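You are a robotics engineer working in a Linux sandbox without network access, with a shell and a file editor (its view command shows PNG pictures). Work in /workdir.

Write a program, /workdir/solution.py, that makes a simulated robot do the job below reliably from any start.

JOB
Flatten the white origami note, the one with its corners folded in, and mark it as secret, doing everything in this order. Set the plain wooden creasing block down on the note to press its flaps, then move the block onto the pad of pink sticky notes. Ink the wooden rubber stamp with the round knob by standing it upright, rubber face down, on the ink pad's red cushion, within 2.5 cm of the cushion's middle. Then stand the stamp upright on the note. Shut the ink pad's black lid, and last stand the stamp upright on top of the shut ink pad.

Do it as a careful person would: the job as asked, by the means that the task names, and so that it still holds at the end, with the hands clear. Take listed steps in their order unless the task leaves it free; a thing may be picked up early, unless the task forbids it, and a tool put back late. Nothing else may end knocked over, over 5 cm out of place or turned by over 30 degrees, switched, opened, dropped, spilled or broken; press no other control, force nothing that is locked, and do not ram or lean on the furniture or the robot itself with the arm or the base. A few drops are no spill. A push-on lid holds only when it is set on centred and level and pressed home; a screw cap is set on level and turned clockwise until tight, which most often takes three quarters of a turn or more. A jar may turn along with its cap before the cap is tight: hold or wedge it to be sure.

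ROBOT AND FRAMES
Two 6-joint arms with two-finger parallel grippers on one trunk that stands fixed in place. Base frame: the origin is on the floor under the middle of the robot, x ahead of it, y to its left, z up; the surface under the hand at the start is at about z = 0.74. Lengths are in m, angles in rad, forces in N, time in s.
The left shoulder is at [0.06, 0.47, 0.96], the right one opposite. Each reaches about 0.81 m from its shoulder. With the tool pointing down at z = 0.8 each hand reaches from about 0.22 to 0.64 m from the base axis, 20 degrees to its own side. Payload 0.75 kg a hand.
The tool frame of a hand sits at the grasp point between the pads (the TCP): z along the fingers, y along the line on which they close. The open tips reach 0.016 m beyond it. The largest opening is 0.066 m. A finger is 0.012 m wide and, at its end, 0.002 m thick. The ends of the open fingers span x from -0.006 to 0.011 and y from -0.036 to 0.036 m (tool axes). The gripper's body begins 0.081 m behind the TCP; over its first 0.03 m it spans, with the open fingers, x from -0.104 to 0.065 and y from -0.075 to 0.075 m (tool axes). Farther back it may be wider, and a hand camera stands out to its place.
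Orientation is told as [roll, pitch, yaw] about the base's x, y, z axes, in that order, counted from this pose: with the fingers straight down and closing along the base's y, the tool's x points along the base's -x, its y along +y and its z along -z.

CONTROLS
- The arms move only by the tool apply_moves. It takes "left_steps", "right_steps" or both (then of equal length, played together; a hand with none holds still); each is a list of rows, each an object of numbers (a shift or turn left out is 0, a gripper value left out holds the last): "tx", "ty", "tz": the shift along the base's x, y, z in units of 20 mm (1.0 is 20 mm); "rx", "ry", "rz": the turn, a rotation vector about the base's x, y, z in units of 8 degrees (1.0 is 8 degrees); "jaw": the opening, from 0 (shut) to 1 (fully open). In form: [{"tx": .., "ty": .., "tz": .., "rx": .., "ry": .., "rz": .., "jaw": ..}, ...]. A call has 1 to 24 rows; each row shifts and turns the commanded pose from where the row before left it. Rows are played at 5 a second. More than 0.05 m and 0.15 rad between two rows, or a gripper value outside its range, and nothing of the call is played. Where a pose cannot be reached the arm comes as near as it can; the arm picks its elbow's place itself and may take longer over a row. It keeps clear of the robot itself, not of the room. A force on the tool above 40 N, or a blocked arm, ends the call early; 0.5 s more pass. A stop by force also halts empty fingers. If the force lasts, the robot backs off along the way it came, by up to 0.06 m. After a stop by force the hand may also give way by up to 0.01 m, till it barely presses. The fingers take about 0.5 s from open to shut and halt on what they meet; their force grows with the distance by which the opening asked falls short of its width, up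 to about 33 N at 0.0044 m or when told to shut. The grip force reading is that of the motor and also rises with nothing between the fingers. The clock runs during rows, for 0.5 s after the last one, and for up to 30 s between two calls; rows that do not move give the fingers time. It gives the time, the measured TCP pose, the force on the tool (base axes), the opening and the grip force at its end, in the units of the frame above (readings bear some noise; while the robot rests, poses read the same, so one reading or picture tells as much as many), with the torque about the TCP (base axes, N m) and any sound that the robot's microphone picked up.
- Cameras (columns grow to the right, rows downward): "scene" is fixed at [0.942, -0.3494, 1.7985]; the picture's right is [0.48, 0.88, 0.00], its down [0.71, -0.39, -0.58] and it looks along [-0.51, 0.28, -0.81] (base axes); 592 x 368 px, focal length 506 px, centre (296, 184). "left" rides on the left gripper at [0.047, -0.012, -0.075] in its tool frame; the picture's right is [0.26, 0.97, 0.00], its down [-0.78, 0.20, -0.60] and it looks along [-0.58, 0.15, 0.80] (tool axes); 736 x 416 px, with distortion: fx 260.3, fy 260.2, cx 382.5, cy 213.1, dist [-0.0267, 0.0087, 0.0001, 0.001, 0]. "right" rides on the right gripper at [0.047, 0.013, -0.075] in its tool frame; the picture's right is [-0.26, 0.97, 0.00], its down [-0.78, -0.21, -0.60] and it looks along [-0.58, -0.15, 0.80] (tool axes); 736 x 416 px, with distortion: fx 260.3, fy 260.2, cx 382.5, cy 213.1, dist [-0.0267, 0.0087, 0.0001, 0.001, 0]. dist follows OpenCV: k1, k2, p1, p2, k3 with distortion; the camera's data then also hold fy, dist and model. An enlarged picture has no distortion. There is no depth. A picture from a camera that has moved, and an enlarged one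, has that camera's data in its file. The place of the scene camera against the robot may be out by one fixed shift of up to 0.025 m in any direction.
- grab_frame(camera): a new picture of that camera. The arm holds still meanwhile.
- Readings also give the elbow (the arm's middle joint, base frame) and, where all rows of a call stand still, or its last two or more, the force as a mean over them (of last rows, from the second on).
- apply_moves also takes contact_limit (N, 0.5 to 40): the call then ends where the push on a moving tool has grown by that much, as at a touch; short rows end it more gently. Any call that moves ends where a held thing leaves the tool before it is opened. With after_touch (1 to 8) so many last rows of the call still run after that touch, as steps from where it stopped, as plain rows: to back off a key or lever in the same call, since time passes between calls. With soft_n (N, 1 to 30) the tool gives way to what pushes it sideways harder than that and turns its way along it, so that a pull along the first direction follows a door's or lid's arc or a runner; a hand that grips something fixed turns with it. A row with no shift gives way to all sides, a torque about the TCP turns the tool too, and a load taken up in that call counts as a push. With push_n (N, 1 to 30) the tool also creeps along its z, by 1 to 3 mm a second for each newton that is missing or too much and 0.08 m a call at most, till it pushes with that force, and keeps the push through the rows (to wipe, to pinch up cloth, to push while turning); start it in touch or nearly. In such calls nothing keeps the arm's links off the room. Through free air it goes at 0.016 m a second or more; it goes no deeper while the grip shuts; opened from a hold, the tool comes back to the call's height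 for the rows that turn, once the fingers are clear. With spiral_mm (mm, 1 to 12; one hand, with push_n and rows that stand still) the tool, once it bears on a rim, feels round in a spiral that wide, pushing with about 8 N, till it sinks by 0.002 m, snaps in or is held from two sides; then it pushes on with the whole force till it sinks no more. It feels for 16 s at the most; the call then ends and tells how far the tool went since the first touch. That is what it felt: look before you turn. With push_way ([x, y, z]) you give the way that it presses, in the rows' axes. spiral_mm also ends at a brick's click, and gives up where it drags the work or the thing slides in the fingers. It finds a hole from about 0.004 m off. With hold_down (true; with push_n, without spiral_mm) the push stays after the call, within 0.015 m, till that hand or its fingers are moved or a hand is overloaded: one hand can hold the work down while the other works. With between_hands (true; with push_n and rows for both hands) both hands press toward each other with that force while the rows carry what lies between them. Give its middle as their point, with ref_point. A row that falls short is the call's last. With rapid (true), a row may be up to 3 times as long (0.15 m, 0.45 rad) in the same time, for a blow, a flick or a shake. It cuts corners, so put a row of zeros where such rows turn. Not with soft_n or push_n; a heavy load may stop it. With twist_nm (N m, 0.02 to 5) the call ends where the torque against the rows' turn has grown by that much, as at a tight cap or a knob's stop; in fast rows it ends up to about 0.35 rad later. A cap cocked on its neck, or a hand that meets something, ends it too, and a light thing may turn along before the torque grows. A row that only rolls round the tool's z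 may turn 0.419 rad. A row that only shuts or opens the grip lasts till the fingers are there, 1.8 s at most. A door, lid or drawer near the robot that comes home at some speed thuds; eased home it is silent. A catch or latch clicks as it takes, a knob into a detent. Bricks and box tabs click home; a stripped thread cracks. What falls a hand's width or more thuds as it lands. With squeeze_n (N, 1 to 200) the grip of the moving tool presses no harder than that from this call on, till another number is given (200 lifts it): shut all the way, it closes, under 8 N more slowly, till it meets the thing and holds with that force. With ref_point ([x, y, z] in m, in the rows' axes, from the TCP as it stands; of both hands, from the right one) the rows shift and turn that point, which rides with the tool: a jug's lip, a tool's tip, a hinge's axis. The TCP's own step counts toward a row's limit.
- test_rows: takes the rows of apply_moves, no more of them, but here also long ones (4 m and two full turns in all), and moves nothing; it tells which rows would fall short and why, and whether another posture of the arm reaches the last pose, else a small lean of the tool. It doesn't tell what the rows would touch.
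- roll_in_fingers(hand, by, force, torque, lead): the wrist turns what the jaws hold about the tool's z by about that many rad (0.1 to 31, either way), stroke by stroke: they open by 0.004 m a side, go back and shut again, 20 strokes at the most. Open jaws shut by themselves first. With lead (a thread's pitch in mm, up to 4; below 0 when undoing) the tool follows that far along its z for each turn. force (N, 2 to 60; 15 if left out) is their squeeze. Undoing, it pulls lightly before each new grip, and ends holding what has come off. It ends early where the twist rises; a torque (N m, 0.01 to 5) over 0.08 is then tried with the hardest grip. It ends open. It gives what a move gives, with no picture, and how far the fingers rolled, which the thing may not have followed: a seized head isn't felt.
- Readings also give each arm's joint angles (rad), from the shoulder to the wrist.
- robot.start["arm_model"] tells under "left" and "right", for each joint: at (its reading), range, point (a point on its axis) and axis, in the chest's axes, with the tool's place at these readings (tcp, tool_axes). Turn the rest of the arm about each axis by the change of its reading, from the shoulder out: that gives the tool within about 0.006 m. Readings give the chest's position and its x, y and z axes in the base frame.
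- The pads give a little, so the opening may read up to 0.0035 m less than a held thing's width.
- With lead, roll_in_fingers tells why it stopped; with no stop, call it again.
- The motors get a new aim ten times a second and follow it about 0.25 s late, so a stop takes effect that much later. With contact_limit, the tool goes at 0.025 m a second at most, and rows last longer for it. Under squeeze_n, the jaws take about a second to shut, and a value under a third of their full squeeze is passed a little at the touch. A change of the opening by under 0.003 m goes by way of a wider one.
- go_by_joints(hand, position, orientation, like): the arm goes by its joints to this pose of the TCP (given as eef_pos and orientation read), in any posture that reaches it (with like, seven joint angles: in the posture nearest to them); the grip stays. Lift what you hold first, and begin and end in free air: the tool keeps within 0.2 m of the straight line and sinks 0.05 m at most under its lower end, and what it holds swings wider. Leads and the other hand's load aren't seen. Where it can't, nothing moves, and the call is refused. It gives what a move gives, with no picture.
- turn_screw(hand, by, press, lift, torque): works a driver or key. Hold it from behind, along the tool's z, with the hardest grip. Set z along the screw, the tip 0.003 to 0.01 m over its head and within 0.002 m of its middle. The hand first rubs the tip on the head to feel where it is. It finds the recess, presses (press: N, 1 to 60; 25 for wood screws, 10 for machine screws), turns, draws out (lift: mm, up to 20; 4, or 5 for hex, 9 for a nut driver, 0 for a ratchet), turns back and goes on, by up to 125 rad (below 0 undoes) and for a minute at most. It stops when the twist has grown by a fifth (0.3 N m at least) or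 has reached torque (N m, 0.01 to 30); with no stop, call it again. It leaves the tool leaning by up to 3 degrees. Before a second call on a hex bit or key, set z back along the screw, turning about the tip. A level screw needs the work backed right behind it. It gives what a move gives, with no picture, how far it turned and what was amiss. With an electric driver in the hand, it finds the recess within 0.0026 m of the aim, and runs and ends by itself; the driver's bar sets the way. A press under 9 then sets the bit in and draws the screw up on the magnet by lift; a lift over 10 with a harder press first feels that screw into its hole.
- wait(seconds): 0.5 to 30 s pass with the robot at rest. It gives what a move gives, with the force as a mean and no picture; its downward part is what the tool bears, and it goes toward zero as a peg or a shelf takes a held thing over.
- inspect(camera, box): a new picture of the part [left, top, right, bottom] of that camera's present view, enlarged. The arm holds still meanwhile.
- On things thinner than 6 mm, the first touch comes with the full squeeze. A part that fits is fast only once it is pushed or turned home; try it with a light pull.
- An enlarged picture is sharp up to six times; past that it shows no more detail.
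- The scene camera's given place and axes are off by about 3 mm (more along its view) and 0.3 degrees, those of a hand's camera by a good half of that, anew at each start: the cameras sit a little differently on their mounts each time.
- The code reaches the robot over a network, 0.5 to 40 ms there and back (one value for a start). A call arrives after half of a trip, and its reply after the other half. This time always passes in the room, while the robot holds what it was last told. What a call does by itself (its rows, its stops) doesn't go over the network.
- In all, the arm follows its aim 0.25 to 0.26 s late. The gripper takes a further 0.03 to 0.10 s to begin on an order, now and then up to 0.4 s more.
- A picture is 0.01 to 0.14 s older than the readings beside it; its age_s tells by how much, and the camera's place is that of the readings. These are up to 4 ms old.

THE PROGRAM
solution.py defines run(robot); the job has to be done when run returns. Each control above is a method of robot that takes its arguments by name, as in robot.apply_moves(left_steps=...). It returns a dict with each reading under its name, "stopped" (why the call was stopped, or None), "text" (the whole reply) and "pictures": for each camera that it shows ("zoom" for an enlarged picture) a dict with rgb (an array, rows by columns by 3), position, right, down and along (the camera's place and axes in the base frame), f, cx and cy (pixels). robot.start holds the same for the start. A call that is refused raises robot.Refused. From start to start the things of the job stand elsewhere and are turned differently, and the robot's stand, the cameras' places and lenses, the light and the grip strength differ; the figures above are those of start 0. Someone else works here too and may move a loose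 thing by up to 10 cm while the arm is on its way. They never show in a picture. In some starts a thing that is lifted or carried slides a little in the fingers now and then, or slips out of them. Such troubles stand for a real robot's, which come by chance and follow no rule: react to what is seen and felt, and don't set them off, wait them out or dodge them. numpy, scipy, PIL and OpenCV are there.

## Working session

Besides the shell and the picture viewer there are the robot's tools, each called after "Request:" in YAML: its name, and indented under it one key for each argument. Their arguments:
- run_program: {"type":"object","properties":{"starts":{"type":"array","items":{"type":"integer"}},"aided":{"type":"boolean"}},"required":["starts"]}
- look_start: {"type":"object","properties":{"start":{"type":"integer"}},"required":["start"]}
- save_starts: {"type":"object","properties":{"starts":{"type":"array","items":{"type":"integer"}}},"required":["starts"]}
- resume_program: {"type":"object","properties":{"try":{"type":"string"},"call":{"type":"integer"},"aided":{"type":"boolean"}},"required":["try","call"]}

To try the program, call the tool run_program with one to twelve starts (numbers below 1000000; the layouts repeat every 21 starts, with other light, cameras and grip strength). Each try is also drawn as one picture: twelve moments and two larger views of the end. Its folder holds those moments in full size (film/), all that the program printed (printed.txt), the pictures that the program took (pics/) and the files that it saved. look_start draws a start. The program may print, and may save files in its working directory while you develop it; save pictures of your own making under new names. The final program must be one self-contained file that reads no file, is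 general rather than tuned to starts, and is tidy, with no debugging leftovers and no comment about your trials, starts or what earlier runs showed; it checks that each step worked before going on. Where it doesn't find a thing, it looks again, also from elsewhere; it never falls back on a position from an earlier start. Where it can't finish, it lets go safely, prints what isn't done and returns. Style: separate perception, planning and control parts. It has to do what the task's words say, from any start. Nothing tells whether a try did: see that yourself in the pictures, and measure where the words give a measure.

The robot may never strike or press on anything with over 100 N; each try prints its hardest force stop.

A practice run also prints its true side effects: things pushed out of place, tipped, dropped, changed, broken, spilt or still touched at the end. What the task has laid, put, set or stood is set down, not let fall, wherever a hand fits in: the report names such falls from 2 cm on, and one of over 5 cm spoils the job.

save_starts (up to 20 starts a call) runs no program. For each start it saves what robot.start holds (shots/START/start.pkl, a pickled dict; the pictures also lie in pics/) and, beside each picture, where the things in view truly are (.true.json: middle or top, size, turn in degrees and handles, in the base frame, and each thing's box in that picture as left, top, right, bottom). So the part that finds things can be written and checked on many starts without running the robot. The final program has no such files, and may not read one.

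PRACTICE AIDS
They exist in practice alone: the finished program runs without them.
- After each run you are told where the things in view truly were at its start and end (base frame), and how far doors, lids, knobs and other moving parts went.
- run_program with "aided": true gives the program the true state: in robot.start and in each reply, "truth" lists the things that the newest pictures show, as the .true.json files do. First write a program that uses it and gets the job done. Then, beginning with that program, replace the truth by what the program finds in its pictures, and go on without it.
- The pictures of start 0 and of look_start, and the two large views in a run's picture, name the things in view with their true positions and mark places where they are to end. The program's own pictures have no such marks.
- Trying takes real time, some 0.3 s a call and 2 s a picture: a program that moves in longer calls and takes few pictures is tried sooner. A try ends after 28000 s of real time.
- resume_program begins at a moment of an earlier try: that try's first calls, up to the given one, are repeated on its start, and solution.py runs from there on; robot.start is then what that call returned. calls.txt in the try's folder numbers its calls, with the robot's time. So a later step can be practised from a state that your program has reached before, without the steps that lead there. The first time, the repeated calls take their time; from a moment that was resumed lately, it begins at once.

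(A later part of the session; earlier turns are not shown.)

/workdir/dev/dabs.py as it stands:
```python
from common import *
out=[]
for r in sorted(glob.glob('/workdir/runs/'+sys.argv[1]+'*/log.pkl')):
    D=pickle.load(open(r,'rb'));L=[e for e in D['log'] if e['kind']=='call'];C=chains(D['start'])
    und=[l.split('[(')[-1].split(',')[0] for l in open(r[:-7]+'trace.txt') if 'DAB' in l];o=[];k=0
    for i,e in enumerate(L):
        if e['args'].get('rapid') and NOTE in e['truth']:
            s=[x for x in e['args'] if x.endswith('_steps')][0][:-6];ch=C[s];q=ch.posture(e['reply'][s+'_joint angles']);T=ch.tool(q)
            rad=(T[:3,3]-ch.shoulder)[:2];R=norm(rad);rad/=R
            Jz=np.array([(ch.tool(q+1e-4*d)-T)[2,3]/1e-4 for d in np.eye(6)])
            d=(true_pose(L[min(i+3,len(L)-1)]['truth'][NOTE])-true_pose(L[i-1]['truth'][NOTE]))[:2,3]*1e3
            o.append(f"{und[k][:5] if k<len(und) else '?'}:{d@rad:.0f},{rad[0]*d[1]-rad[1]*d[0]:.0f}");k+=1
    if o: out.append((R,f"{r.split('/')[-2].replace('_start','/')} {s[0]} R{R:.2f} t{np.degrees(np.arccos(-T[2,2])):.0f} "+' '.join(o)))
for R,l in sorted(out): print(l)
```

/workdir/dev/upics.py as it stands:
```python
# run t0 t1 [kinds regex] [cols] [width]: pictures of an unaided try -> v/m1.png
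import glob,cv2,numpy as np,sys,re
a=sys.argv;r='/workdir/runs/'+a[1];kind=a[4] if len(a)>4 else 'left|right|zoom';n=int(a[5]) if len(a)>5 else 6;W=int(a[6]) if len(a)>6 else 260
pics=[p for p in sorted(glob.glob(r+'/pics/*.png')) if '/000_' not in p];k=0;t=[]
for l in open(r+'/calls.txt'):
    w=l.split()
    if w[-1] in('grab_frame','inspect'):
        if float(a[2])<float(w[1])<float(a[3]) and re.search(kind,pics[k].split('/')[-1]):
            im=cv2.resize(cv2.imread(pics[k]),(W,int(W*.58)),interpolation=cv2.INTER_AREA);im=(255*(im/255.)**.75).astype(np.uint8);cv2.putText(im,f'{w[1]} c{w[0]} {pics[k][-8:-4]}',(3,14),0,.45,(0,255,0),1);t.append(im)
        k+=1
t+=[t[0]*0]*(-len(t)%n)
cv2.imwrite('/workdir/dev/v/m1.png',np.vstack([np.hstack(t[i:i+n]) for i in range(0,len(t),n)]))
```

Request:
run_program:
  starts: [137,143,138,88,126,60,63,58]
  aided: true

```text
start 137: the program ran to its end; ended at 274 s after 245 calls; force stops 0; side effects: none; picture: runs/051_start137/film.png
truly, at the start (base frame, m): creasing block middle [0.342, -0.338, 0.752], turned -61.0 degrees; folded note middle [0.248, -0.135, 0.744], its own corners [[0.261, -0.103, 0.761], [0.244, -0.169, 0.76], [0.221, -0.272, 0.752], [0.291, -0.002, 0.751]], 58% lying open; sticky notes middle [0.31, 0.154, 0.745], turned -66.0 degrees; rubber stamp middle [0.549, -0.24, 0.777], turned -135.0 degrees; ink pad middle [0.499, 0.047, 0.746], turned 164.0 degrees; ink pad lid middle [0.485, -0.001, 0.784], turned to 100.1 degrees (shut 0.0, open 178.0); pencil middle [0.331, -0.417, 0.827], turned -134.0 degrees; colored pencil middle [0.326, -0.422, 0.826], turned -135.0 degrees; colored pencil middle [0.32, -0.428, 0.827], turned -136.0 degrees; pencil pot middle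 [0.313, -0.409, 0.788], turned -135.0 degrees; eraser middle [0.283, -0.443, 0.749], turned -79.0 degrees; tape spool middle [0.263, -0.491, 0.784], turned -65.0 degrees; tape roll middle [0.261, -0.487, 0.783], turned -65.0 degrees; tape dispenser middle [0.262, -0.49, 0.768], turned -65.0 degrees; pen cap middle [0.215, -0.486, 0.745], turned 157.0 degrees; letter sheet middle [0.597, 0.286, 0.74], its own corners [[0.566, 0.46, 0.74], [0.421, 0.3, 0.74], [0.629, 0.113, 0.74], [0.773, 0.273, 0.74]], 100% lying open
truly, at the end (base frame, m): creasing block middle [0.311, 0.155, 0.762], turned -110.0 degrees; folded note middle [0.246, -0.129, 0.743], its own corners [[0.259, -0.097, 0.761], [0.242, -0.163, 0.76], [0.22, -0.267, 0.751], [0.289, 0.004, 0.751]], 58% lying open; sticky notes middle [0.31, 0.154, 0.745], turned -66.0 degrees; rubber stamp middle [0.499, 0.05, 0.794], turned -18.0 degrees; ink pad middle [0.499, 0.048, 0.746], turned 164.0 degrees; ink pad lid middle [0.5, 0.048, 0.755], turned to -0.0 degrees (shut 0.0, open 178.0); pencil middle [0.331, -0.417, 0.827], turned -134.0 degrees; colored pencil middle [0.32, -0.428, 0.827], turned -136.0 degrees; colored pencil middle [0.326, -0.422, 0.826], turned -135.0 degrees; pencil pot middle [0.313, -0.409, 0.788], turned -135.0 degrees; tape spool middle [0.263, -0.491, 0.784], turned -65.0 degrees; tape roll middle [0.261, -0.487, 0.783], turned -65.0 degrees; eraser middle [0.283, -0.443, 0.749], turned -79.0 degrees; tape dispenser middle [0.262, -0.49, 0.768], turned -65.0 degrees; black pen middle [0.192, -0.54, 0.745], turned 157.0 degrees; used-up tape core middle [0.202, -0.654, 0.749], turned -135.0 degrees
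truly, parts that move: ink pad lid turns from 0 (shut) to 178 (open) degrees: 100.1 at the start, -0 to 100.1 on the way, -0 at the end; crayon case lid turns from 0 (shut) to 115 (open) degrees: -0 at the start, -0 to -0 on the way, -0 at the end; hole punch lever turns from 0 (shut) to 27 (open) degrees: -0 at the start, -0 to -0 on the way, -0 at the end; embosser lever turns from 0 (shut) to 18 (open) degrees: -0 at the start, -0 to -0 on the way, -0 at the end

start 143: the program ran to its end; ended at 300 s after 278 calls; force stops 0; side effects: none; picture: runs/051_start143/film.png
truly, at the start (base frame, m): creasing block middle [0.464, -0.287, 0.752], turned 177.0 degrees; folded note middle [0.319, -0.064, 0.744], its own corners [[0.331, -0.032, 0.761], [0.314, -0.098, 0.76], [0.292, -0.202, 0.752], [0.362, 0.069, 0.751]], 58% lying open; sticky notes middle [0.349, 0.19, 0.745], turned 89.0 degrees; rubber stamp middle [0.584, -0.163, 0.777], turned -135.0 degrees; ink pad middle [0.559, 0.046, 0.746], turned -30.0 degrees; ink pad lid middle [0.584, 0.089, 0.784], turned to 100.1 degrees (shut 0.0, open 178.0); pencil middle [0.402, -0.346, 0.827], turned -134.0 degrees; colored pencil middle [0.396, -0.352, 0.826], turned -135.0 degrees; colored pencil middle [0.39, -0.357, 0.827], turned -136.0 degrees; pencil pot middle [0.383, -0.339, 0.788], turned -135.0 degrees; eraser middle [0.354, -0.372, 0.749], turned -79.0 degrees; tape spool middle [0.333, -0.42, 0.784], turned -65.0 degrees; tape roll middle [0.331, -0.416, 0.783], turned -65.0 degrees; tape dispenser middle [0.332, -0.419, 0.768], turned -65.0 degrees; pen cap middle [0.286, -0.415, 0.745], turned 157.0 degrees; letter sheet middle [0.668, 0.357, 0.74], its own corners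 [[0.637, 0.531, 0.74], [0.492, 0.37, 0.74], [0.7, 0.183, 0.74], [0.844, 0.344, 0.74]], 100% lying open
truly, at the end (base frame, m): creasing block middle [0.351, 0.187, 0.762], turned -106.0 degrees; folded note middle [0.308, -0.064, 0.744], its own corners [[0.318, -0.031, 0.761], [0.308, -0.099, 0.76], [0.296, -0.204, 0.751], [0.339, 0.072, 0.751]], 58% lying open; sticky notes middle [0.349, 0.189, 0.745], turned 89.0 degrees; rubber stamp middle [0.553, 0.049, 0.794], turned -16.0 degrees; ink pad middle [0.559, 0.045, 0.746], turned -29.0 degrees; ink pad lid middle [0.559, 0.045, 0.755], turned to -0.0 degrees (shut 0.0, open 178.0); tape spool middle [0.333, -0.42, 0.784], turned -65.0 degrees; colored pencil middle [0.39, -0.357, 0.827], turned -136.0 degrees; tape roll middle [0.331, -0.416, 0.783], turned -65.0 degrees; colored pencil middle [0.396, -0.352, 0.826], turned -135.0 degrees; pencil middle [0.402, -0.346, 0.827], turned -134.0 degrees; tape dispenser middle [0.332, -0.419, 0.768], turned -65.0 degrees; black pen middle [0.263, -0.469, 0.745], turned 157.0 degrees; pencil pot middle [0.383, -0.339, 0.788], turned -135.0 degrees; pen cap middle [0.286, -0.415, 0.745], turned 157.0 degrees; used-up tape core middle [0.272, -0.583, 0.749], turned -135.0 degrees
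truly, parts that move: ink pad lid turns from 0 (shut) to 178 (open) degrees: 100.1 at the start, -0 to 100.5 on the way, -0 at the end; hole punch lever turns from 0 (shut) to 27 (open) degrees: -0 at the start, -0 to -0 on the way, -0 at the end; crayon case lid turns from 0 (shut) to 115 (open) degrees: -0 at the start, -0 to -0 on the way, -0 at the end
Trying again, as the creasing block has moved.

start 138: the program ran to its end; ended at 266 s after 214 calls; force stops 0; side effects: none; picture: runs/051_start138/film.png
truly, at the start (base frame, m): creasing block middle [0.419, -0.304, 0.752], turned -172.0 degrees; folded note middle [0.283, -0.17, 0.744], its own corners [[0.296, -0.138, 0.761], [0.279, -0.204, 0.76], [0.257, -0.308, 0.752], [0.327, -0.037, 0.751]], 58% lying open; sticky notes middle [0.45, 0.125, 0.745], turned -89.0 degrees; rubber stamp middle [0.506, -0.262, 0.777], turned -135.0 degrees; ink pad middle [0.499, -0.009, 0.746], turned 21.0 degrees; ink pad lid middle [0.48, 0.038, 0.784], turned to 100.1 degrees (shut 0.0, open 178.0); pencil middle [0.367, -0.452, 0.827], turned -134.0 degrees; colored pencil middle [0.361, -0.458, 0.826], turned -135.0 degrees; colored pencil middle [0.355, -0.463, 0.827], turned -136.0 degrees; pencil pot middle [0.348, -0.445, 0.788], turned -135.0 degrees; eraser middle [0.319, -0.478, 0.749], turned -79.0 degrees; tape spool middle [0.298, -0.526, 0.784], turned -65.0 degrees; tape roll middle [0.296, -0.522, 0.783], turned -65.0 degrees; tape dispenser middle [0.297, -0.525, 0.768], turned -65.0 degrees; pen cap middle [0.251, -0.521, 0.745], turned 157.0 degrees; letter sheet middle [0.633, 0.251, 0.74], its own corners [[0.601, 0.425, 0.74], [0.457, 0.264, 0.74], [0.664, 0.077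, 0.74], [0.809, 0.238, 0.74]], 100% lying open
truly, at the end (base frame, m): creasing block middle [0.452, 0.121, 0.762], turned -103.0 degrees; folded note middle [0.298, -0.172, 0.745], its own corners [[0.312, -0.141, 0.761], [0.292, -0.206, 0.76], [0.266, -0.307, 0.757], [0.345, -0.043, 0.755]], 58% lying open; sticky notes middle [0.45, 0.124, 0.745], turned -89.0 degrees; rubber stamp middle [0.485, -0.014, 0.794], turned -172.0 degrees; ink pad middle [0.5, -0.01, 0.746], turned 21.0 degrees; ink pad lid middle [0.5, -0.011, 0.755], turned to -0.0 degrees (shut 0.0, open 178.0); pencil middle [0.367, -0.452, 0.827], turned -134.0 degrees; colored pencil middle [0.355, -0.463, 0.827], turned -136.0 degrees; colored pencil middle [0.361, -0.458, 0.826], turned -135.0 degrees; pencil pot middle [0.348, -0.445, 0.788], turned -135.0 degrees; tape spool middle [0.298, -0.526, 0.784], turned -65.0 degrees; tape roll middle [0.296, -0.522, 0.783], turned -65.0 degrees; eraser middle [0.319, -0.478, 0.749], turned -79.0 degrees; tape dispenser middle [0.297, -0.525, 0.768], turned -65.0 degrees; pen cap middle [0.251, -0.521, 0.745], turned 157.0 degrees; black pen middle [0.228, -0.575, 0.745], turned 157.0 degrees
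truly, parts that move: ink pad lid turns from 0 (shut) to 178 (open) degrees: 100.1 at the start, -0 to 100.1 on the way, -0 at the end; crayon case lid turns from 0 (shut) to 115 (open) degrees: -0 at the start, -0 to -0 on the way, -0 at the end; hole punch lever turns from 0 (shut) to 27 (open) degrees: -0 at the start, -0 to -0 on the way, -0 at the end

start 88: the program ran to its end; ended at 285 s after 247 calls; force stops 0; side effects: none; picture: runs/051_start88/film.png
truly, at the start (base frame, m): creasing block middle [0.495, -0.304, 0.752], turned 77.0 degrees; folded note middle [0.283, -0.1, 0.744], its own corners [[0.296, -0.068, 0.761], [0.279, -0.134, 0.76], [0.257, -0.237, 0.752], [0.327, 0.033, 0.751]], 58% lying open; sticky notes middle [0.25, 0.095, 0.745], turned 8.0 degrees; rubber stamp middle [0.478, -0.222, 0.777], turned -135.0 degrees; ink pad middle [0.432, 0.074, 0.746], turned -102.0 degrees; ink pad lid middle [0.481, 0.064, 0.784], turned to 100.1 degrees (shut 0.0, open 178.0); pencil middle [0.366, -0.381, 0.827], turned -134.0 degrees; colored pencil middle [0.361, -0.387, 0.826], turned -135.0 degrees; colored pencil middle [0.355, -0.393, 0.827], turned -136.0 degrees; pencil pot middle [0.348, -0.374, 0.788], turned -135.0 degrees; eraser middle [0.319, -0.407, 0.749], turned -79.0 degrees; tape spool middle [0.298, -0.455, 0.784], turned -65.0 degrees; tape roll middle [0.296, -0.451, 0.783], turned -65.0 degrees; tape dispenser middle [0.297, -0.455, 0.768], turned -65.0 degrees; pen cap middle [0.251, -0.45, 0.745], turned 157.0 degrees
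truly, at the end (base frame, m): creasing block middle [0.247, 0.09, 0.762], turned 67.0 degrees; folded note middle [0.279, -0.097, 0.744], its own corners [[0.29, -0.064, 0.761], [0.275, -0.131, 0.76], [0.257, -0.235, 0.751], [0.318, 0.038, 0.751]], 58% lying open; sticky notes middle [0.25, 0.095, 0.745], turned 8.0 degrees; rubber stamp middle [0.43, 0.076, 0.794], turned 169.0 degrees; ink pad middle [0.432, 0.074, 0.746], turned -102.0 degrees; ink pad lid middle [0.431, 0.074, 0.755], turned to -0.0 degrees (shut 0.0, open 178.0); colored pencil middle [0.355, -0.393, 0.827], turned -136.0 degrees; colored pencil middle [0.361, -0.387, 0.826], turned -135.0 degrees; pencil middle [0.366, -0.381, 0.827], turned -134.0 degrees; pencil pot middle [0.348, -0.374, 0.788], turned -135.0 degrees; tape spool middle [0.298, -0.455, 0.784], turned -65.0 degrees; tape roll middle [0.296, -0.451, 0.783], turned -65.0 degrees; tape dispenser middle [0.297, -0.455, 0.768], turned -65.0 degrees; eraser middle [0.319, -0.407, 0.749], turned -79.0 degrees; black pen middle [0.228, -0.505, 0.745], turned 157.0 degrees; letter sheet middle [0.633, 0.322, 0.74], its own corners [[0.601, 0.495, 0.74], [0.457, 0.335, 0.74], [0.664, 0.148, 0.74], [0.809, 0.308, 0.74]], 100% lying open
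truly, parts that move: ink pad lid turns from 0 (shut) to 178 (open) degrees: 100.1 at the start, -0 to 100.1 on the way, -0 at the end; crayon case lid turns from 0 (shut) to 115 (open) degrees: -0 at the start, -0 to -0 on the way, -0 at the end; hole punch lever turns from 0 (shut) to 27 (open) degrees: -0 at the start, -0 to -0 on the way, -0 at the end

start 126: the program ran to its end; ended at 339 s after 307 calls; force stops 0; side effects: none; picture: runs/051_start126/film.png
truly, at the start (base frame, m): creasing block middle [0.469, -0.259, 0.752], turned 123.0 degrees; folded note middle [0.319, -0.135, 0.744], its own corners [[0.331, -0.103, 0.761], [0.314, -0.169, 0.76], [0.292, -0.272, 0.752], [0.362, -0.002, 0.751]], 58% lying open; sticky notes middle [0.4, 0.11, 0.745], turned 53.0 degrees; rubber stamp middle [0.525, -0.189, 0.777], turned -135.0 degrees; ink pad middle [0.53, 0.068, 0.746], turned -11.0 degrees; ink pad lid middle [0.54, 0.117, 0.784], turned to 100.1 degrees (shut 0.0, open 178.0); pencil middle [0.402, -0.417, 0.827], turned -134.0 degrees; colored pencil middle [0.396, -0.422, 0.826], turned -135.0 degrees; colored pencil middle [0.39, -0.428, 0.827], turned -136.0 degrees; pencil pot middle [0.383, -0.409, 0.788], turned -135.0 degrees; eraser middle [0.354, -0.443, 0.749], turned -79.0 degrees; tape spool middle [0.333, -0.491, 0.784], turned -65.0 degrees; tape roll middle [0.332, -0.487, 0.783], turned -65.0 degrees; tape dispenser middle [0.333, -0.49, 0.768], turned -65.0 degrees; pen cap middle [0.286, -0.486, 0.745], turned 157.0 degrees
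truly, at the end (base frame, m): creasing block middle [0.4, 0.12, 0.762], turned 53.0 degrees; folded note middle [0.321, -0.122, 0.744], its own corners [[0.329, -0.089, 0.761], [0.321, -0.157, 0.76], [0.313, -0.262, 0.752], [0.346, 0.015, 0.751]], 58% lying open; sticky notes middle [0.4, 0.11, 0.745], turned 53.0 degrees; rubber stamp middle [0.524, 0.066, 0.794], turned -26.0 degrees; ink pad middle [0.527, 0.066, 0.746], turned -12.0 degrees; ink pad lid middle [0.527, 0.065, 0.755], turned to -0.0 degrees (shut 0.0, open 178.0); tape spool middle [0.333, -0.491, 0.784], turned -65.0 degrees; tape roll middle [0.332, -0.487, 0.783], turned -65.0 degrees; colored pencil middle [0.39, -0.428, 0.827], turned -136.0 degrees; colored pencil middle [0.396, -0.422, 0.826], turned -135.0 degrees; pencil middle [0.402, -0.417, 0.827], turned -134.0 degrees; tape dispenser middle [0.333, -0.49, 0.768], turned -65.0 degrees; black pen middle [0.263, -0.54, 0.745], turned 157.0 degrees; used-up tape core middle [0.272, -0.654, 0.749], turned -135.0 degrees; pen cap middle [0.286, -0.486, 0.745], turned 157.0 degrees; pencil pot middle [0.383, -0.409, 0.788], turned -135.0 degrees
truly, parts that move: ink pad lid turns from 0 (shut) to 178 (open) degrees: 100.1 at the start, -0 to 100.2 on the way, -0 at the end; crayon case lid turns from 0 (shut) to 115 (open) degrees: -0 at the start, -0 to -0 on the way, -0 at the end; hole punch lever turns from 0 (shut) to 27 (open) degrees: -0 at the start, -0 to -0 on the way, -0 at the end
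Trying again, as the rubber stamp has moved.
Trying again, as the right hand has no clear way.

start 60: the program ran to its end; ended at 268 s after 229 calls; force stops 0; side effects: none; picture: runs/051_start60/film.png
truly, at the start (base frame, m): creasing block middle [0.419, -0.271, 0.752], turned -2.0 degrees; folded note middle [0.319, -0.135, 0.744], its own corners [[0.331, -0.103, 0.761], [0.314, -0.169, 0.76], [0.292, -0.272, 0.752], [0.362, -0.002, 0.751]], 58% lying open; sticky notes middle [0.411, 0.079, 0.745], turned -21.0 degrees; rubber stamp middle [0.538, -0.158, 0.777], turned -135.0 degrees; ink pad middle [0.584, -0.02, 0.746], turned -29.0 degrees; ink pad lid middle [0.608, 0.024, 0.784], turned to 100.1 degrees (shut 0.0, open 178.0); pencil middle [0.402, -0.417, 0.827], turned -134.0 degrees; colored pencil middle [0.396, -0.422, 0.826], turned -135.0 degrees; colored pencil middle [0.39, -0.428, 0.827], turned -136.0 degrees; pencil pot middle [0.383, -0.409, 0.788], turned -135.0 degrees; eraser middle [0.354, -0.443, 0.749], turned -79.0 degrees; tape spool middle [0.333, -0.491, 0.784], turned -65.0 degrees; tape roll middle [0.332, -0.487, 0.783], turned -65.0 degrees; tape dispenser middle [0.333, -0.49, 0.768], turned -65.0 degrees; pen cap middle [0.286, -0.486, 0.745], turned 157.0 degrees; black pen middle [0.263, -0.54, 0.745], turned 157.0 degrees
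truly, at the end (base frame, m): creasing block middle [0.415, 0.084, 0.762], turned -140.0 degrees; folded note middle [0.314, -0.14, 0.744], its own corners [[0.325, -0.108, 0.761], [0.311, -0.174, 0.76], [0.292, -0.278, 0.751], [0.353, -0.006, 0.751]], 58% lying open; sticky notes middle [0.411, 0.079, 0.745], turned -21.0 degrees; rubber stamp middle [0.587, -0.023, 0.794], turned 3.0 degrees; ink pad middle [0.585, -0.02, 0.746], turned -28.0 degrees; ink pad lid middle [0.585, -0.02, 0.755], turned to -0.0 degrees (shut 0.0, open 178.0); colored pencil middle [0.39, -0.428, 0.827], turned -136.0 degrees; colored pencil middle [0.396, -0.422, 0.826], turned -135.0 degrees; pencil middle [0.402, -0.417, 0.827], turned -134.0 degrees; pencil pot middle [0.383, -0.409, 0.788], turned -135.0 degrees; tape spool middle [0.333, -0.491, 0.784], turned -65.0 degrees; tape roll middle [0.332, -0.487, 0.783], turned -65.0 degrees; eraser middle [0.354, -0.443, 0.749], turned -79.0 degrees; tape dispenser middle [0.333, -0.49, 0.768], turned -65.0 degrees; pen cap middle [0.286, -0.486, 0.745], turned 157.0 degrees; black pen middle [0.263, -0.54, 0.745], turned 157.0 degrees
truly, parts that move: ink pad lid turns from 0 (shut) to 178 (open) degrees: 100.1 at the start, -0 to 100.2 on the way, -0 at the end; crayon case lid turns from 0 (shut) to 115 (open) degrees: -0 at the start, -0 to -0 on the way, -0 at the end; hole punch lever turns from 0 (shut) to 27 (open) degrees: -0 at the start, -0 to -0 on the way, -0 at the end; embosser lever turns from 0 (shut) to 18 (open) degrees: -0 at the start, -0 to -0 on the way, -0 at the end

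start 63: the program ran to its end; ended at 311 s after 274 calls; force stops 0; side effects: none; picture: runs/051_start63/film.png
truly, at the start (base frame, m): creasing block middle [0.469, -0.259, 0.752], turned 123.0 degrees; folded note middle [0.319, -0.135, 0.744], its own corners [[0.331, -0.103, 0.761], [0.314, -0.169, 0.76], [0.292, -0.272, 0.752], [0.362, -0.002, 0.751]], 58% lying open; sticky notes middle [0.4, 0.11, 0.745], turned 53.0 degrees; rubber stamp middle [0.525, -0.189, 0.777], turned -135.0 degrees; ink pad middle [0.53, 0.068, 0.746], turned -11.0 degrees; ink pad lid middle [0.54, 0.117, 0.784], turned to 100.1 degrees (shut 0.0, open 178.0); pencil middle [0.402, -0.417, 0.827], turned -134.0 degrees; colored pencil middle [0.396, -0.422, 0.826], turned -135.0 degrees; colored pencil middle [0.39, -0.428, 0.827], turned -136.0 degrees; pencil pot middle [0.383, -0.409, 0.788], turned -135.0 degrees; eraser middle [0.354, -0.443, 0.749], turned -79.0 degrees; tape spool middle [0.333, -0.491, 0.784], turned -65.0 degrees; tape roll middle [0.332, -0.487, 0.783], turned -65.0 degrees; tape dispenser middle [0.333, -0.49, 0.768], turned -65.0 degrees; pen cap middle [0.286, -0.486, 0.745], turned 157.0 degrees; letter sheet middle [0.668, 0.287, 0.74], its own corners [[0.637, 0.46, 0.74], [0.492, 0.3, 0.74], [0.7, 0.113, 0.74], [0.844, 0.273, 0.74]], 100% lying open
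truly, at the end (base frame, m): creasing block middle [0.401, 0.108, 0.762], turned -97.0 degrees; folded note middle [0.309, -0.128, 0.743], its own corners [[0.319, -0.095, 0.761], [0.307, -0.162, 0.76], [0.292, -0.267, 0.751], [0.343, 0.008, 0.751]], 58% lying open; sticky notes middle [0.4, 0.11, 0.745], turned 53.0 degrees; rubber stamp middle [0.526, 0.031, 0.794], turned 7.0 degrees; ink pad middle [0.526, 0.036, 0.746], turned -7.0 degrees; ink pad lid middle [0.526, 0.035, 0.755], turned to -0.0 degrees (shut 0.0, open 178.0); tape spool middle [0.333, -0.491, 0.784], turned -65.0 degrees; tape roll middle [0.332, -0.487, 0.783], turned -65.0 degrees; colored pencil middle [0.39, -0.428, 0.827], turned -136.0 degrees; colored pencil middle [0.396, -0.422, 0.826], turned -135.0 degrees; pencil middle [0.402, -0.417, 0.827], turned -134.0 degrees; tape dispenser middle [0.333, -0.49, 0.768], turned -65.0 degrees; black pen middle [0.263, -0.54, 0.745], turned 157.0 degrees; pen cap middle [0.286, -0.486, 0.745], turned 157.0 degrees; used-up tape core middle [0.272, -0.654, 0.749], turned -135.0 degrees; pencil pot middle [0.383, -0.409, 0.788], turned -135.0 degrees
truly, parts that move: ink pad lid turns from 0 (shut) to 178 (open) degrees: 100.1 at the start, -0 to 130.3 on the way, -0 at the end; crayon case lid turns from 0 (shut) to 115 (open) degrees: -0 at the start, -0 to -0 on the way, -0 at the end; hole punch lever turns from 0 (shut) to 27 (open) degrees: -0 at the start, -0 to -0 on the way, -0 at the end
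Trying again, as the rubber stamp is not held properly.

start 58: the program ran to its end; ended at 270 s after 243 calls; force stops 0; side effects: none; picture: runs/051_start58/film.png
truly, at the start (base frame, m): creasing block middle [0.484, -0.252, 0.752], turned 49.0 degrees; folded note middle [0.283, -0.17, 0.744], its own corners [[0.296, -0.138, 0.761], [0.279, -0.205, 0.76], [0.257, -0.308, 0.752], [0.327, -0.037, 0.751]], 58% lying open; sticky notes middle [0.474, 0.062, 0.745], turned -112.0 degrees; rubber stamp middle [0.547, -0.142, 0.777], turned -135.0 degrees; ink pad middle [0.576, -0.002, 0.746], turned -155.0 degrees; ink pad lid middle [0.598, -0.047, 0.784], turned to 100.1 degrees (shut 0.0, open 178.0); pencil middle [0.366, -0.452, 0.827], turned -134.0 degrees; colored pencil middle [0.361, -0.458, 0.826], turned -135.0 degrees; colored pencil middle [0.355, -0.464, 0.827], turned -136.0 degrees; pencil pot middle [0.348, -0.445, 0.788], turned -135.0 degrees; eraser middle [0.319, -0.478, 0.749], turned -79.0 degrees; tape roll middle [0.296, -0.522, 0.783], turned -65.0 degrees; tape dispenser middle [0.297, -0.525, 0.768], turned -65.0 degrees; letter sheet middle [0.633, 0.251, 0.74], its own corners [[0.601, 0.425, 0.74], [0.457, 0.264, 0.74], [0.664, 0.077, 0.74], [0.809, 0.238, 0.74]], 100% lying open; black pen middle [0.228, -0.575, 0.745], turned 157.0 degrees; ruler middle [0.79, 0.122, 0.741], turned -133.0 degrees
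truly, at the end (base frame, m): creasing block middle [0.476, 0.065, 0.762], turned -158.0 degrees; folded note middle [0.287, -0.167, 0.743], its own corners [[0.301, -0.136, 0.761], [0.283, -0.202, 0.76], [0.258, -0.304, 0.751], [0.333, -0.035, 0.751]], 59% lying open; sticky notes middle [0.475, 0.062, 0.745], turned -112.0 degrees; rubber stamp middle [0.575, 0.006, 0.794], turned -167.0 degrees; ink pad middle [0.578, 0.0, 0.746], turned -156.0 degrees; ink pad lid middle [0.577, 0.0, 0.755], turned to -0.0 degrees (shut 0.0, open 178.0); pencil middle [0.366, -0.452, 0.827], turned -134.0 degrees; colored pencil middle [0.355, -0.464, 0.827], turned -136.0 degrees; colored pencil middle [0.361, -0.458, 0.826], turned -135.0 degrees; pencil pot middle [0.348, -0.445, 0.788], turned -135.0 degrees; tape spool middle [0.298, -0.526, 0.784], turned -65.0 degrees; tape roll middle [0.296, -0.522, 0.783], turned -65.0 degrees; eraser middle [0.319, -0.478, 0.749], turned -79.0 degrees; tape dispenser middle [0.297, -0.525, 0.768], turned -65.0 degrees; black pen middle [0.228, -0.575, 0.745], turned 157.0 degrees; used-up tape core middle [0.237, -0.689, 0.749], turned -135.0 degrees
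truly, parts that move: ink pad lid turns from 0 (shut) to 178 (open) degrees: 100.1 at the start, -0 to 100.2 on the way, -0 at the end; crayon case lid turns from 0 (shut) to 115 (open) degrees: -0 at the start, -0 to -0 on the way, -0 at the end; hole punch lever turns from 0 (shut) to 27 (open) degrees: -0 at the start, -0 to -0 on the way, -0 at the end; embosser lever turns from 0 (shut) to 18 (open) degrees: -0 at the start, -0 to -0 on the way, -0 at the end
Trying again, as the creasing block has moved.
```

```bash
cd /workdir && for r in runs/051*; do echo $r $(grep "GLIMPSE ('fold\|PIN\|STATE" $r/trace.txt | cut -c1-110 | awk '{$2="";$3="";print}' | tr '\n' ';'); done; cd dev; export OPENBLAS_NUM_THREADS=1; python3 dabs.py 051
```

```text
runs/051_start126 222.7 STATE () True inked 100.0 100.2;246.8 STATE ('left',) True inked 0.0 -0.0;273.5 GLIMPSE ('folded note', 'left') -1.46;315.2 GLIMPSE ('folded note', 'left') 0.93;
runs/051_start137 211.8 STATE () True inked 100.0 100.1;232.7 STATE ('left',) True inked 0.0 -0.0;248.5 GLIMPSE ('folded note', 'left') 0.54;
runs/051_start138 192.6 STATE () True inked 100.0 100.1;223.3 STATE ('left',) True inked 0.0 -0.0;241.2 GLIMPSE ('folded note', 'right') 0.33;
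runs/051_start143 166.5 STATE ('right',) False white 100.0 100.1;182.4 STATE ('right',) False white 100.0 100.2;223.1 STATE () True inked 100.0 100.5;245.8 STATE ('left',) True inked 0.0 -0.0;277.8 GLIMPSE ('folded note', 'left') 0.6;
runs/051_start58 195.1 STATE () True inked 100.0 100.2;221.6 STATE ('right',) True inked 0.0 -0.0;244.4 GLIMPSE ('folded note', 'left') 0.29;
runs/051_start60 189.4 STATE () True inked 100.0 100.2;215.6 STATE ('left',) True inked 0.0 -0.0;238.7 GLIMPSE ('folded note', 'right') 0.55;
runs/051_start63 246.5 STATE () True inked 130.0 130.3;269.2 STATE ('left',) True inked 0.0 -0.0;284.4 GLIMPSE ('folded note', 'left') 0.78;
runs/051_start88 207.4 STATE () True inked 100.0 100.1;213.3 STATE ('left',) False inked 100.0 100.1;250.1 STATE ('left',) True inked 0.0 -0.0;263.9 GLIMPSE ('folded note', 'left') 0.22;
051/138 r R0.38 t34 -7.0:5,-11
051/60 r R0.44 t44 -4.1:-7,1
051/143 l R0.60 t31 -2.9:-2,-6 -7.1:-1,-1
051/88 l R0.62 t30 -3.8:-5,-4
051/137 l R0.64 t29 0.2:0,0 -1.6:0,0 -7.4:-3,-0 -10.6:-3,-0
051/126 l R0.67 t36 -5.3:-5,-1 -9.8:-2,-0 -13.0:-5,-3
051/63 l R0.68 t34 -1.6:-3,-2 -6.3:-5,-3 -9.6:-2,0 -11.2:0,-0
051/58 l R0.69 t54 -8.0:-2,3
```

```bash
cd /workdir && awk '$1>=268 && $1<=298' runs/051_start126/trace.txt | cut -c1-150 | head -20; echo; n=$(grep -n "PRINT" runs/051_start63/trace.txt | head -1 | cut -d: -f1); sed -n "$((n-17)),$((n+8))p" runs/051_start63/trace.txt | cut -c1-150; cd dev; export OPENBLAS_NUM_THREADS=1; python3 upics.py 051_start126 272 278 'left|zoom' 4 390
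```

```text
 268.2 c226 p105     mv l by [-1.5, -0.6, -34.7] miss [1.2, -0.2, 0.8] 0.1 z 59.3 F [1.6, -3.5, 5.0] op 56.0
 268.2 c227 p106    track (106, 'left') stamp 0.78 (s0.75 f0.42 v0.87) err [-2.4, -4.7, 0.7] yaw -4 lean 0/0   
 270.2 c228 p106     jaw l 0.034 -> 34.0 0.1 drift [-1.7, 1.1, -5.1]
 271.5 c229 p106 MOVED folded note [12.5, 2.4] apply_moves
 271.5 c229 p106 GRIP 23.5
 273.5 c230 p106     mv l by [4.7, -4.0, 39.5] miss [3.8, -2.2, 5.1] 1.0 z 102.6 F [-0.6, -0.3, -8.5] op 23.5
 273.5 c231 p107    find_in_hand (107, 'left') stamp 0.94 (s0.88 f0.69 v0.76) err [3.6, -12.9, -6.1] yaw 2 lean 7/2  d [-2.7, 0.9, 6.8] [-2.7, -6.3, -
 273.5 c234 p110 GLIMPSE ('folded note', 'left') -1.46
 275.9 c235 p110     mv l by [-6.8, 6.6, -27.6] miss [0.4, 0.1, 0.9] 0.1 z 76.0 F [-10.7, 22.8, 1.1] op 23.5
 275.9 c236 p111    find_in_hand (111, 'left') stamp 0.95 (s0.90 f0.72 v0.76) err [-1.2, -8.1, -7.4] yaw 1 lean 1/6  d [-1.0, 0.0, 2.6] [-0.4, 1.2, 0.
 278.1 c237 p111     jaw r 0.002 -> 2.0 0.1 drift [0.0, 0.0, 0.0]
 278.1 c237 p111 PRINT Trying again, as the right hand has no clear way.
 280.4 c238 p111 LETGO true underside [(5.5, 6)]
 281.6 c239 p111     mv l by [-1.4, 1.9, -3.5] miss [0.3, 0.2, -0.6] 0.4 z 72.4 F [11.3, -26.2, -5.6] op 23.5
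 283.9 c240 p111 MOVED rubber stamp [-5.0, 3.0, -18.0] apply_moves
 285.2 c241 p111     mv l by [0.0, 0.0, 58.4] miss [1.2, 0.4, 0.0] 0.1 z 120.0 F [1.4, -1.8, -7.4] op 56.5
 286.4 c242 p111     jaw l 0.066 -> 66.0 0.0 drift [-0.7, -1.6, 4.1]
 288.1 c243 p111     jaw r 0.066 -> 66.0 0.2 drift [0.0, 0.0, 0.0]
 292.3 c244 p111     mv l by [29.3, 538.3, 135.2] miss [-2.3, -0.9, -3.8] 0.4 z 256.2 F [1.4, -1.6, -7.6] op 66.0
 292.3 c248 p115    track (115, 'sceneZ')  note 0.97 (s0.88 f0.90 v0.99) err [-4.7, -2.1, -0.0] yaw -0 lean 0/None   

 174.4 c122 p53 PLAN rubber stamp -> folded note left cost 3.1 tilt 41 side 12 x-0 
 180.1 c123 p53     mv r by [-197.5, -639.0, 132.5] miss [1.7, 0.6, -8.9] 0.5 z 251.1 F [-11.4, 5.0, -5.9] op 66.0
 183.6 c124 p53     mv l by [181.0, -336.6, -144.3] miss [-0.2, -0.1, -4.7] 1.6 z 115.3 F [-14.7, 8.6, 3.5] op 66.0
 183.6 c125 p54    track (54, 'left') stamp 0.96 (s0.94 f0.41 v0.60) err [0.7, 7.5, -2.4] yaw -2 lean 0/0   
 185.4 c126 p54     mv l by [2.9, -13.3, -11.8] miss [-0.2, 0.9, -1.6] 0.2 z 101.9 F [-22.9, 10.4, 2.9] op 66.0
 185.4 c127 p55    track (55, 'left') stamp 0.93 (s0.91 f0.38 v0.56) err [0.6, 9.8, -2.8] yaw -1 lean 0/0   
 186.9 c128 p55     jaw l 0.056 -> 56.0 0.0 drift [0.2, 0.4, 0.9]
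 188.6 c129 p55     mv l by [-0.1, 0.9, -34.7] miss [1.7, -1.2, 4.4] 0.9 z 72.5 F [9.5, -4.2, 7.7] op 55.9
 188.6 c130 p56    track (56, 'left') stamp 0.51 (s0.96 f0.24 v0.27) err [0.1, 8.3, -2.9] yaw 15 lean 0/0   UNSURE
 189.7 c131 p56     mv l by [-1.7, 1.2, -4.4] miss [1.7, -0.9, 4.1] 0.8 z 72.2 F [11.5, -2.7, 9.3] op 55.6
 190.6 c132 p56     mv l by [-1.7, 0.9, -4.1] miss [1.5, 0.5, 3.0] 0.5 z 71.0 F [2.3, 2.2, 12.7] op 55.5
 191.6 c133 p56     mv l by [-1.5, -0.5, -3.0] miss [0.9, 0.3, 3.2] 0.3 z 71.3 F [-3.8, 5.2, 13.3] op 55.6
 192.5 c134 p56     mv l by [-0.9, -0.3, -3.2] miss [1.4, 0.5, 3.0] 0.4 z 71.0 F [-3.0, 6.2, 16.8] op 55.8
 194.6 c135 p56 MOVED ink pad [0.0, -25.0, 0.0] apply_moves
 194.6 c135 p56     jaw l 0.034 -> 33.7 0.0 drift [-7.7, -0.4, -20.1]
 196.0 c136 p56 GRIP 0.0
 197.7 c137 p56     mv l by [5.3, 0.2, 37.4] miss [0.5, -0.7, 0.6] 0.5 z 98.1 F [3.7, -3.5, -7.3] op 0.0
 197.7 c137 p56 PRINT Trying again, as the rubber stamp is not held properly.
 200.4 c139 p56     mv l by [0.0, -0.0, 21.0] miss [-0.1, 1.4, -2.3] 0.4 z 117.7 F [0.0, 0.8, -7.2] op 0.0
 201.9 c140 p56     jaw l 0.066 -> 66.0 0.0 drift [0.9, 0.2, 2.4]
 201.9 c141 p57    track (57, 'left') stamp 0.98 (s0.94 f0.56 v0.69) err [0.8, 11.3, -2.1] yaw -1 lean 0/0   
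 206.0 c142 p57     mv l by [-185.8, 347.5, 140.0] miss [-1.2, -2.1, -2.4] 0.7 z 257.6 F [12.4, -3.5, 1.1] op 66.0
 206.0 c145 p60    track (60, 'sceneZ') k pad 0.80 (s0.72 f0.85 v0.96) err [2.3, 1.8, -0.0] yaw -1 lean 0/0   
 206.0 c145 p60 PLAN rubber stamp -> folded note left cost 3.6 tilt 32 side 12 x-0 
 209.9 c146 p60     mv l by [177.0, -357.5, -137.6] miss [0.2, 0.1, 3.1] 0.4 z 123.1 F [-14.6, 11.5, 1.8] op 66.0
 209.9 c147 p61    track (61, 'left') stamp 0.84 (s0.80 f0.52 v0.77) err [1.0, 7.3, -2.7] yaw -5 lean 0/0   
```

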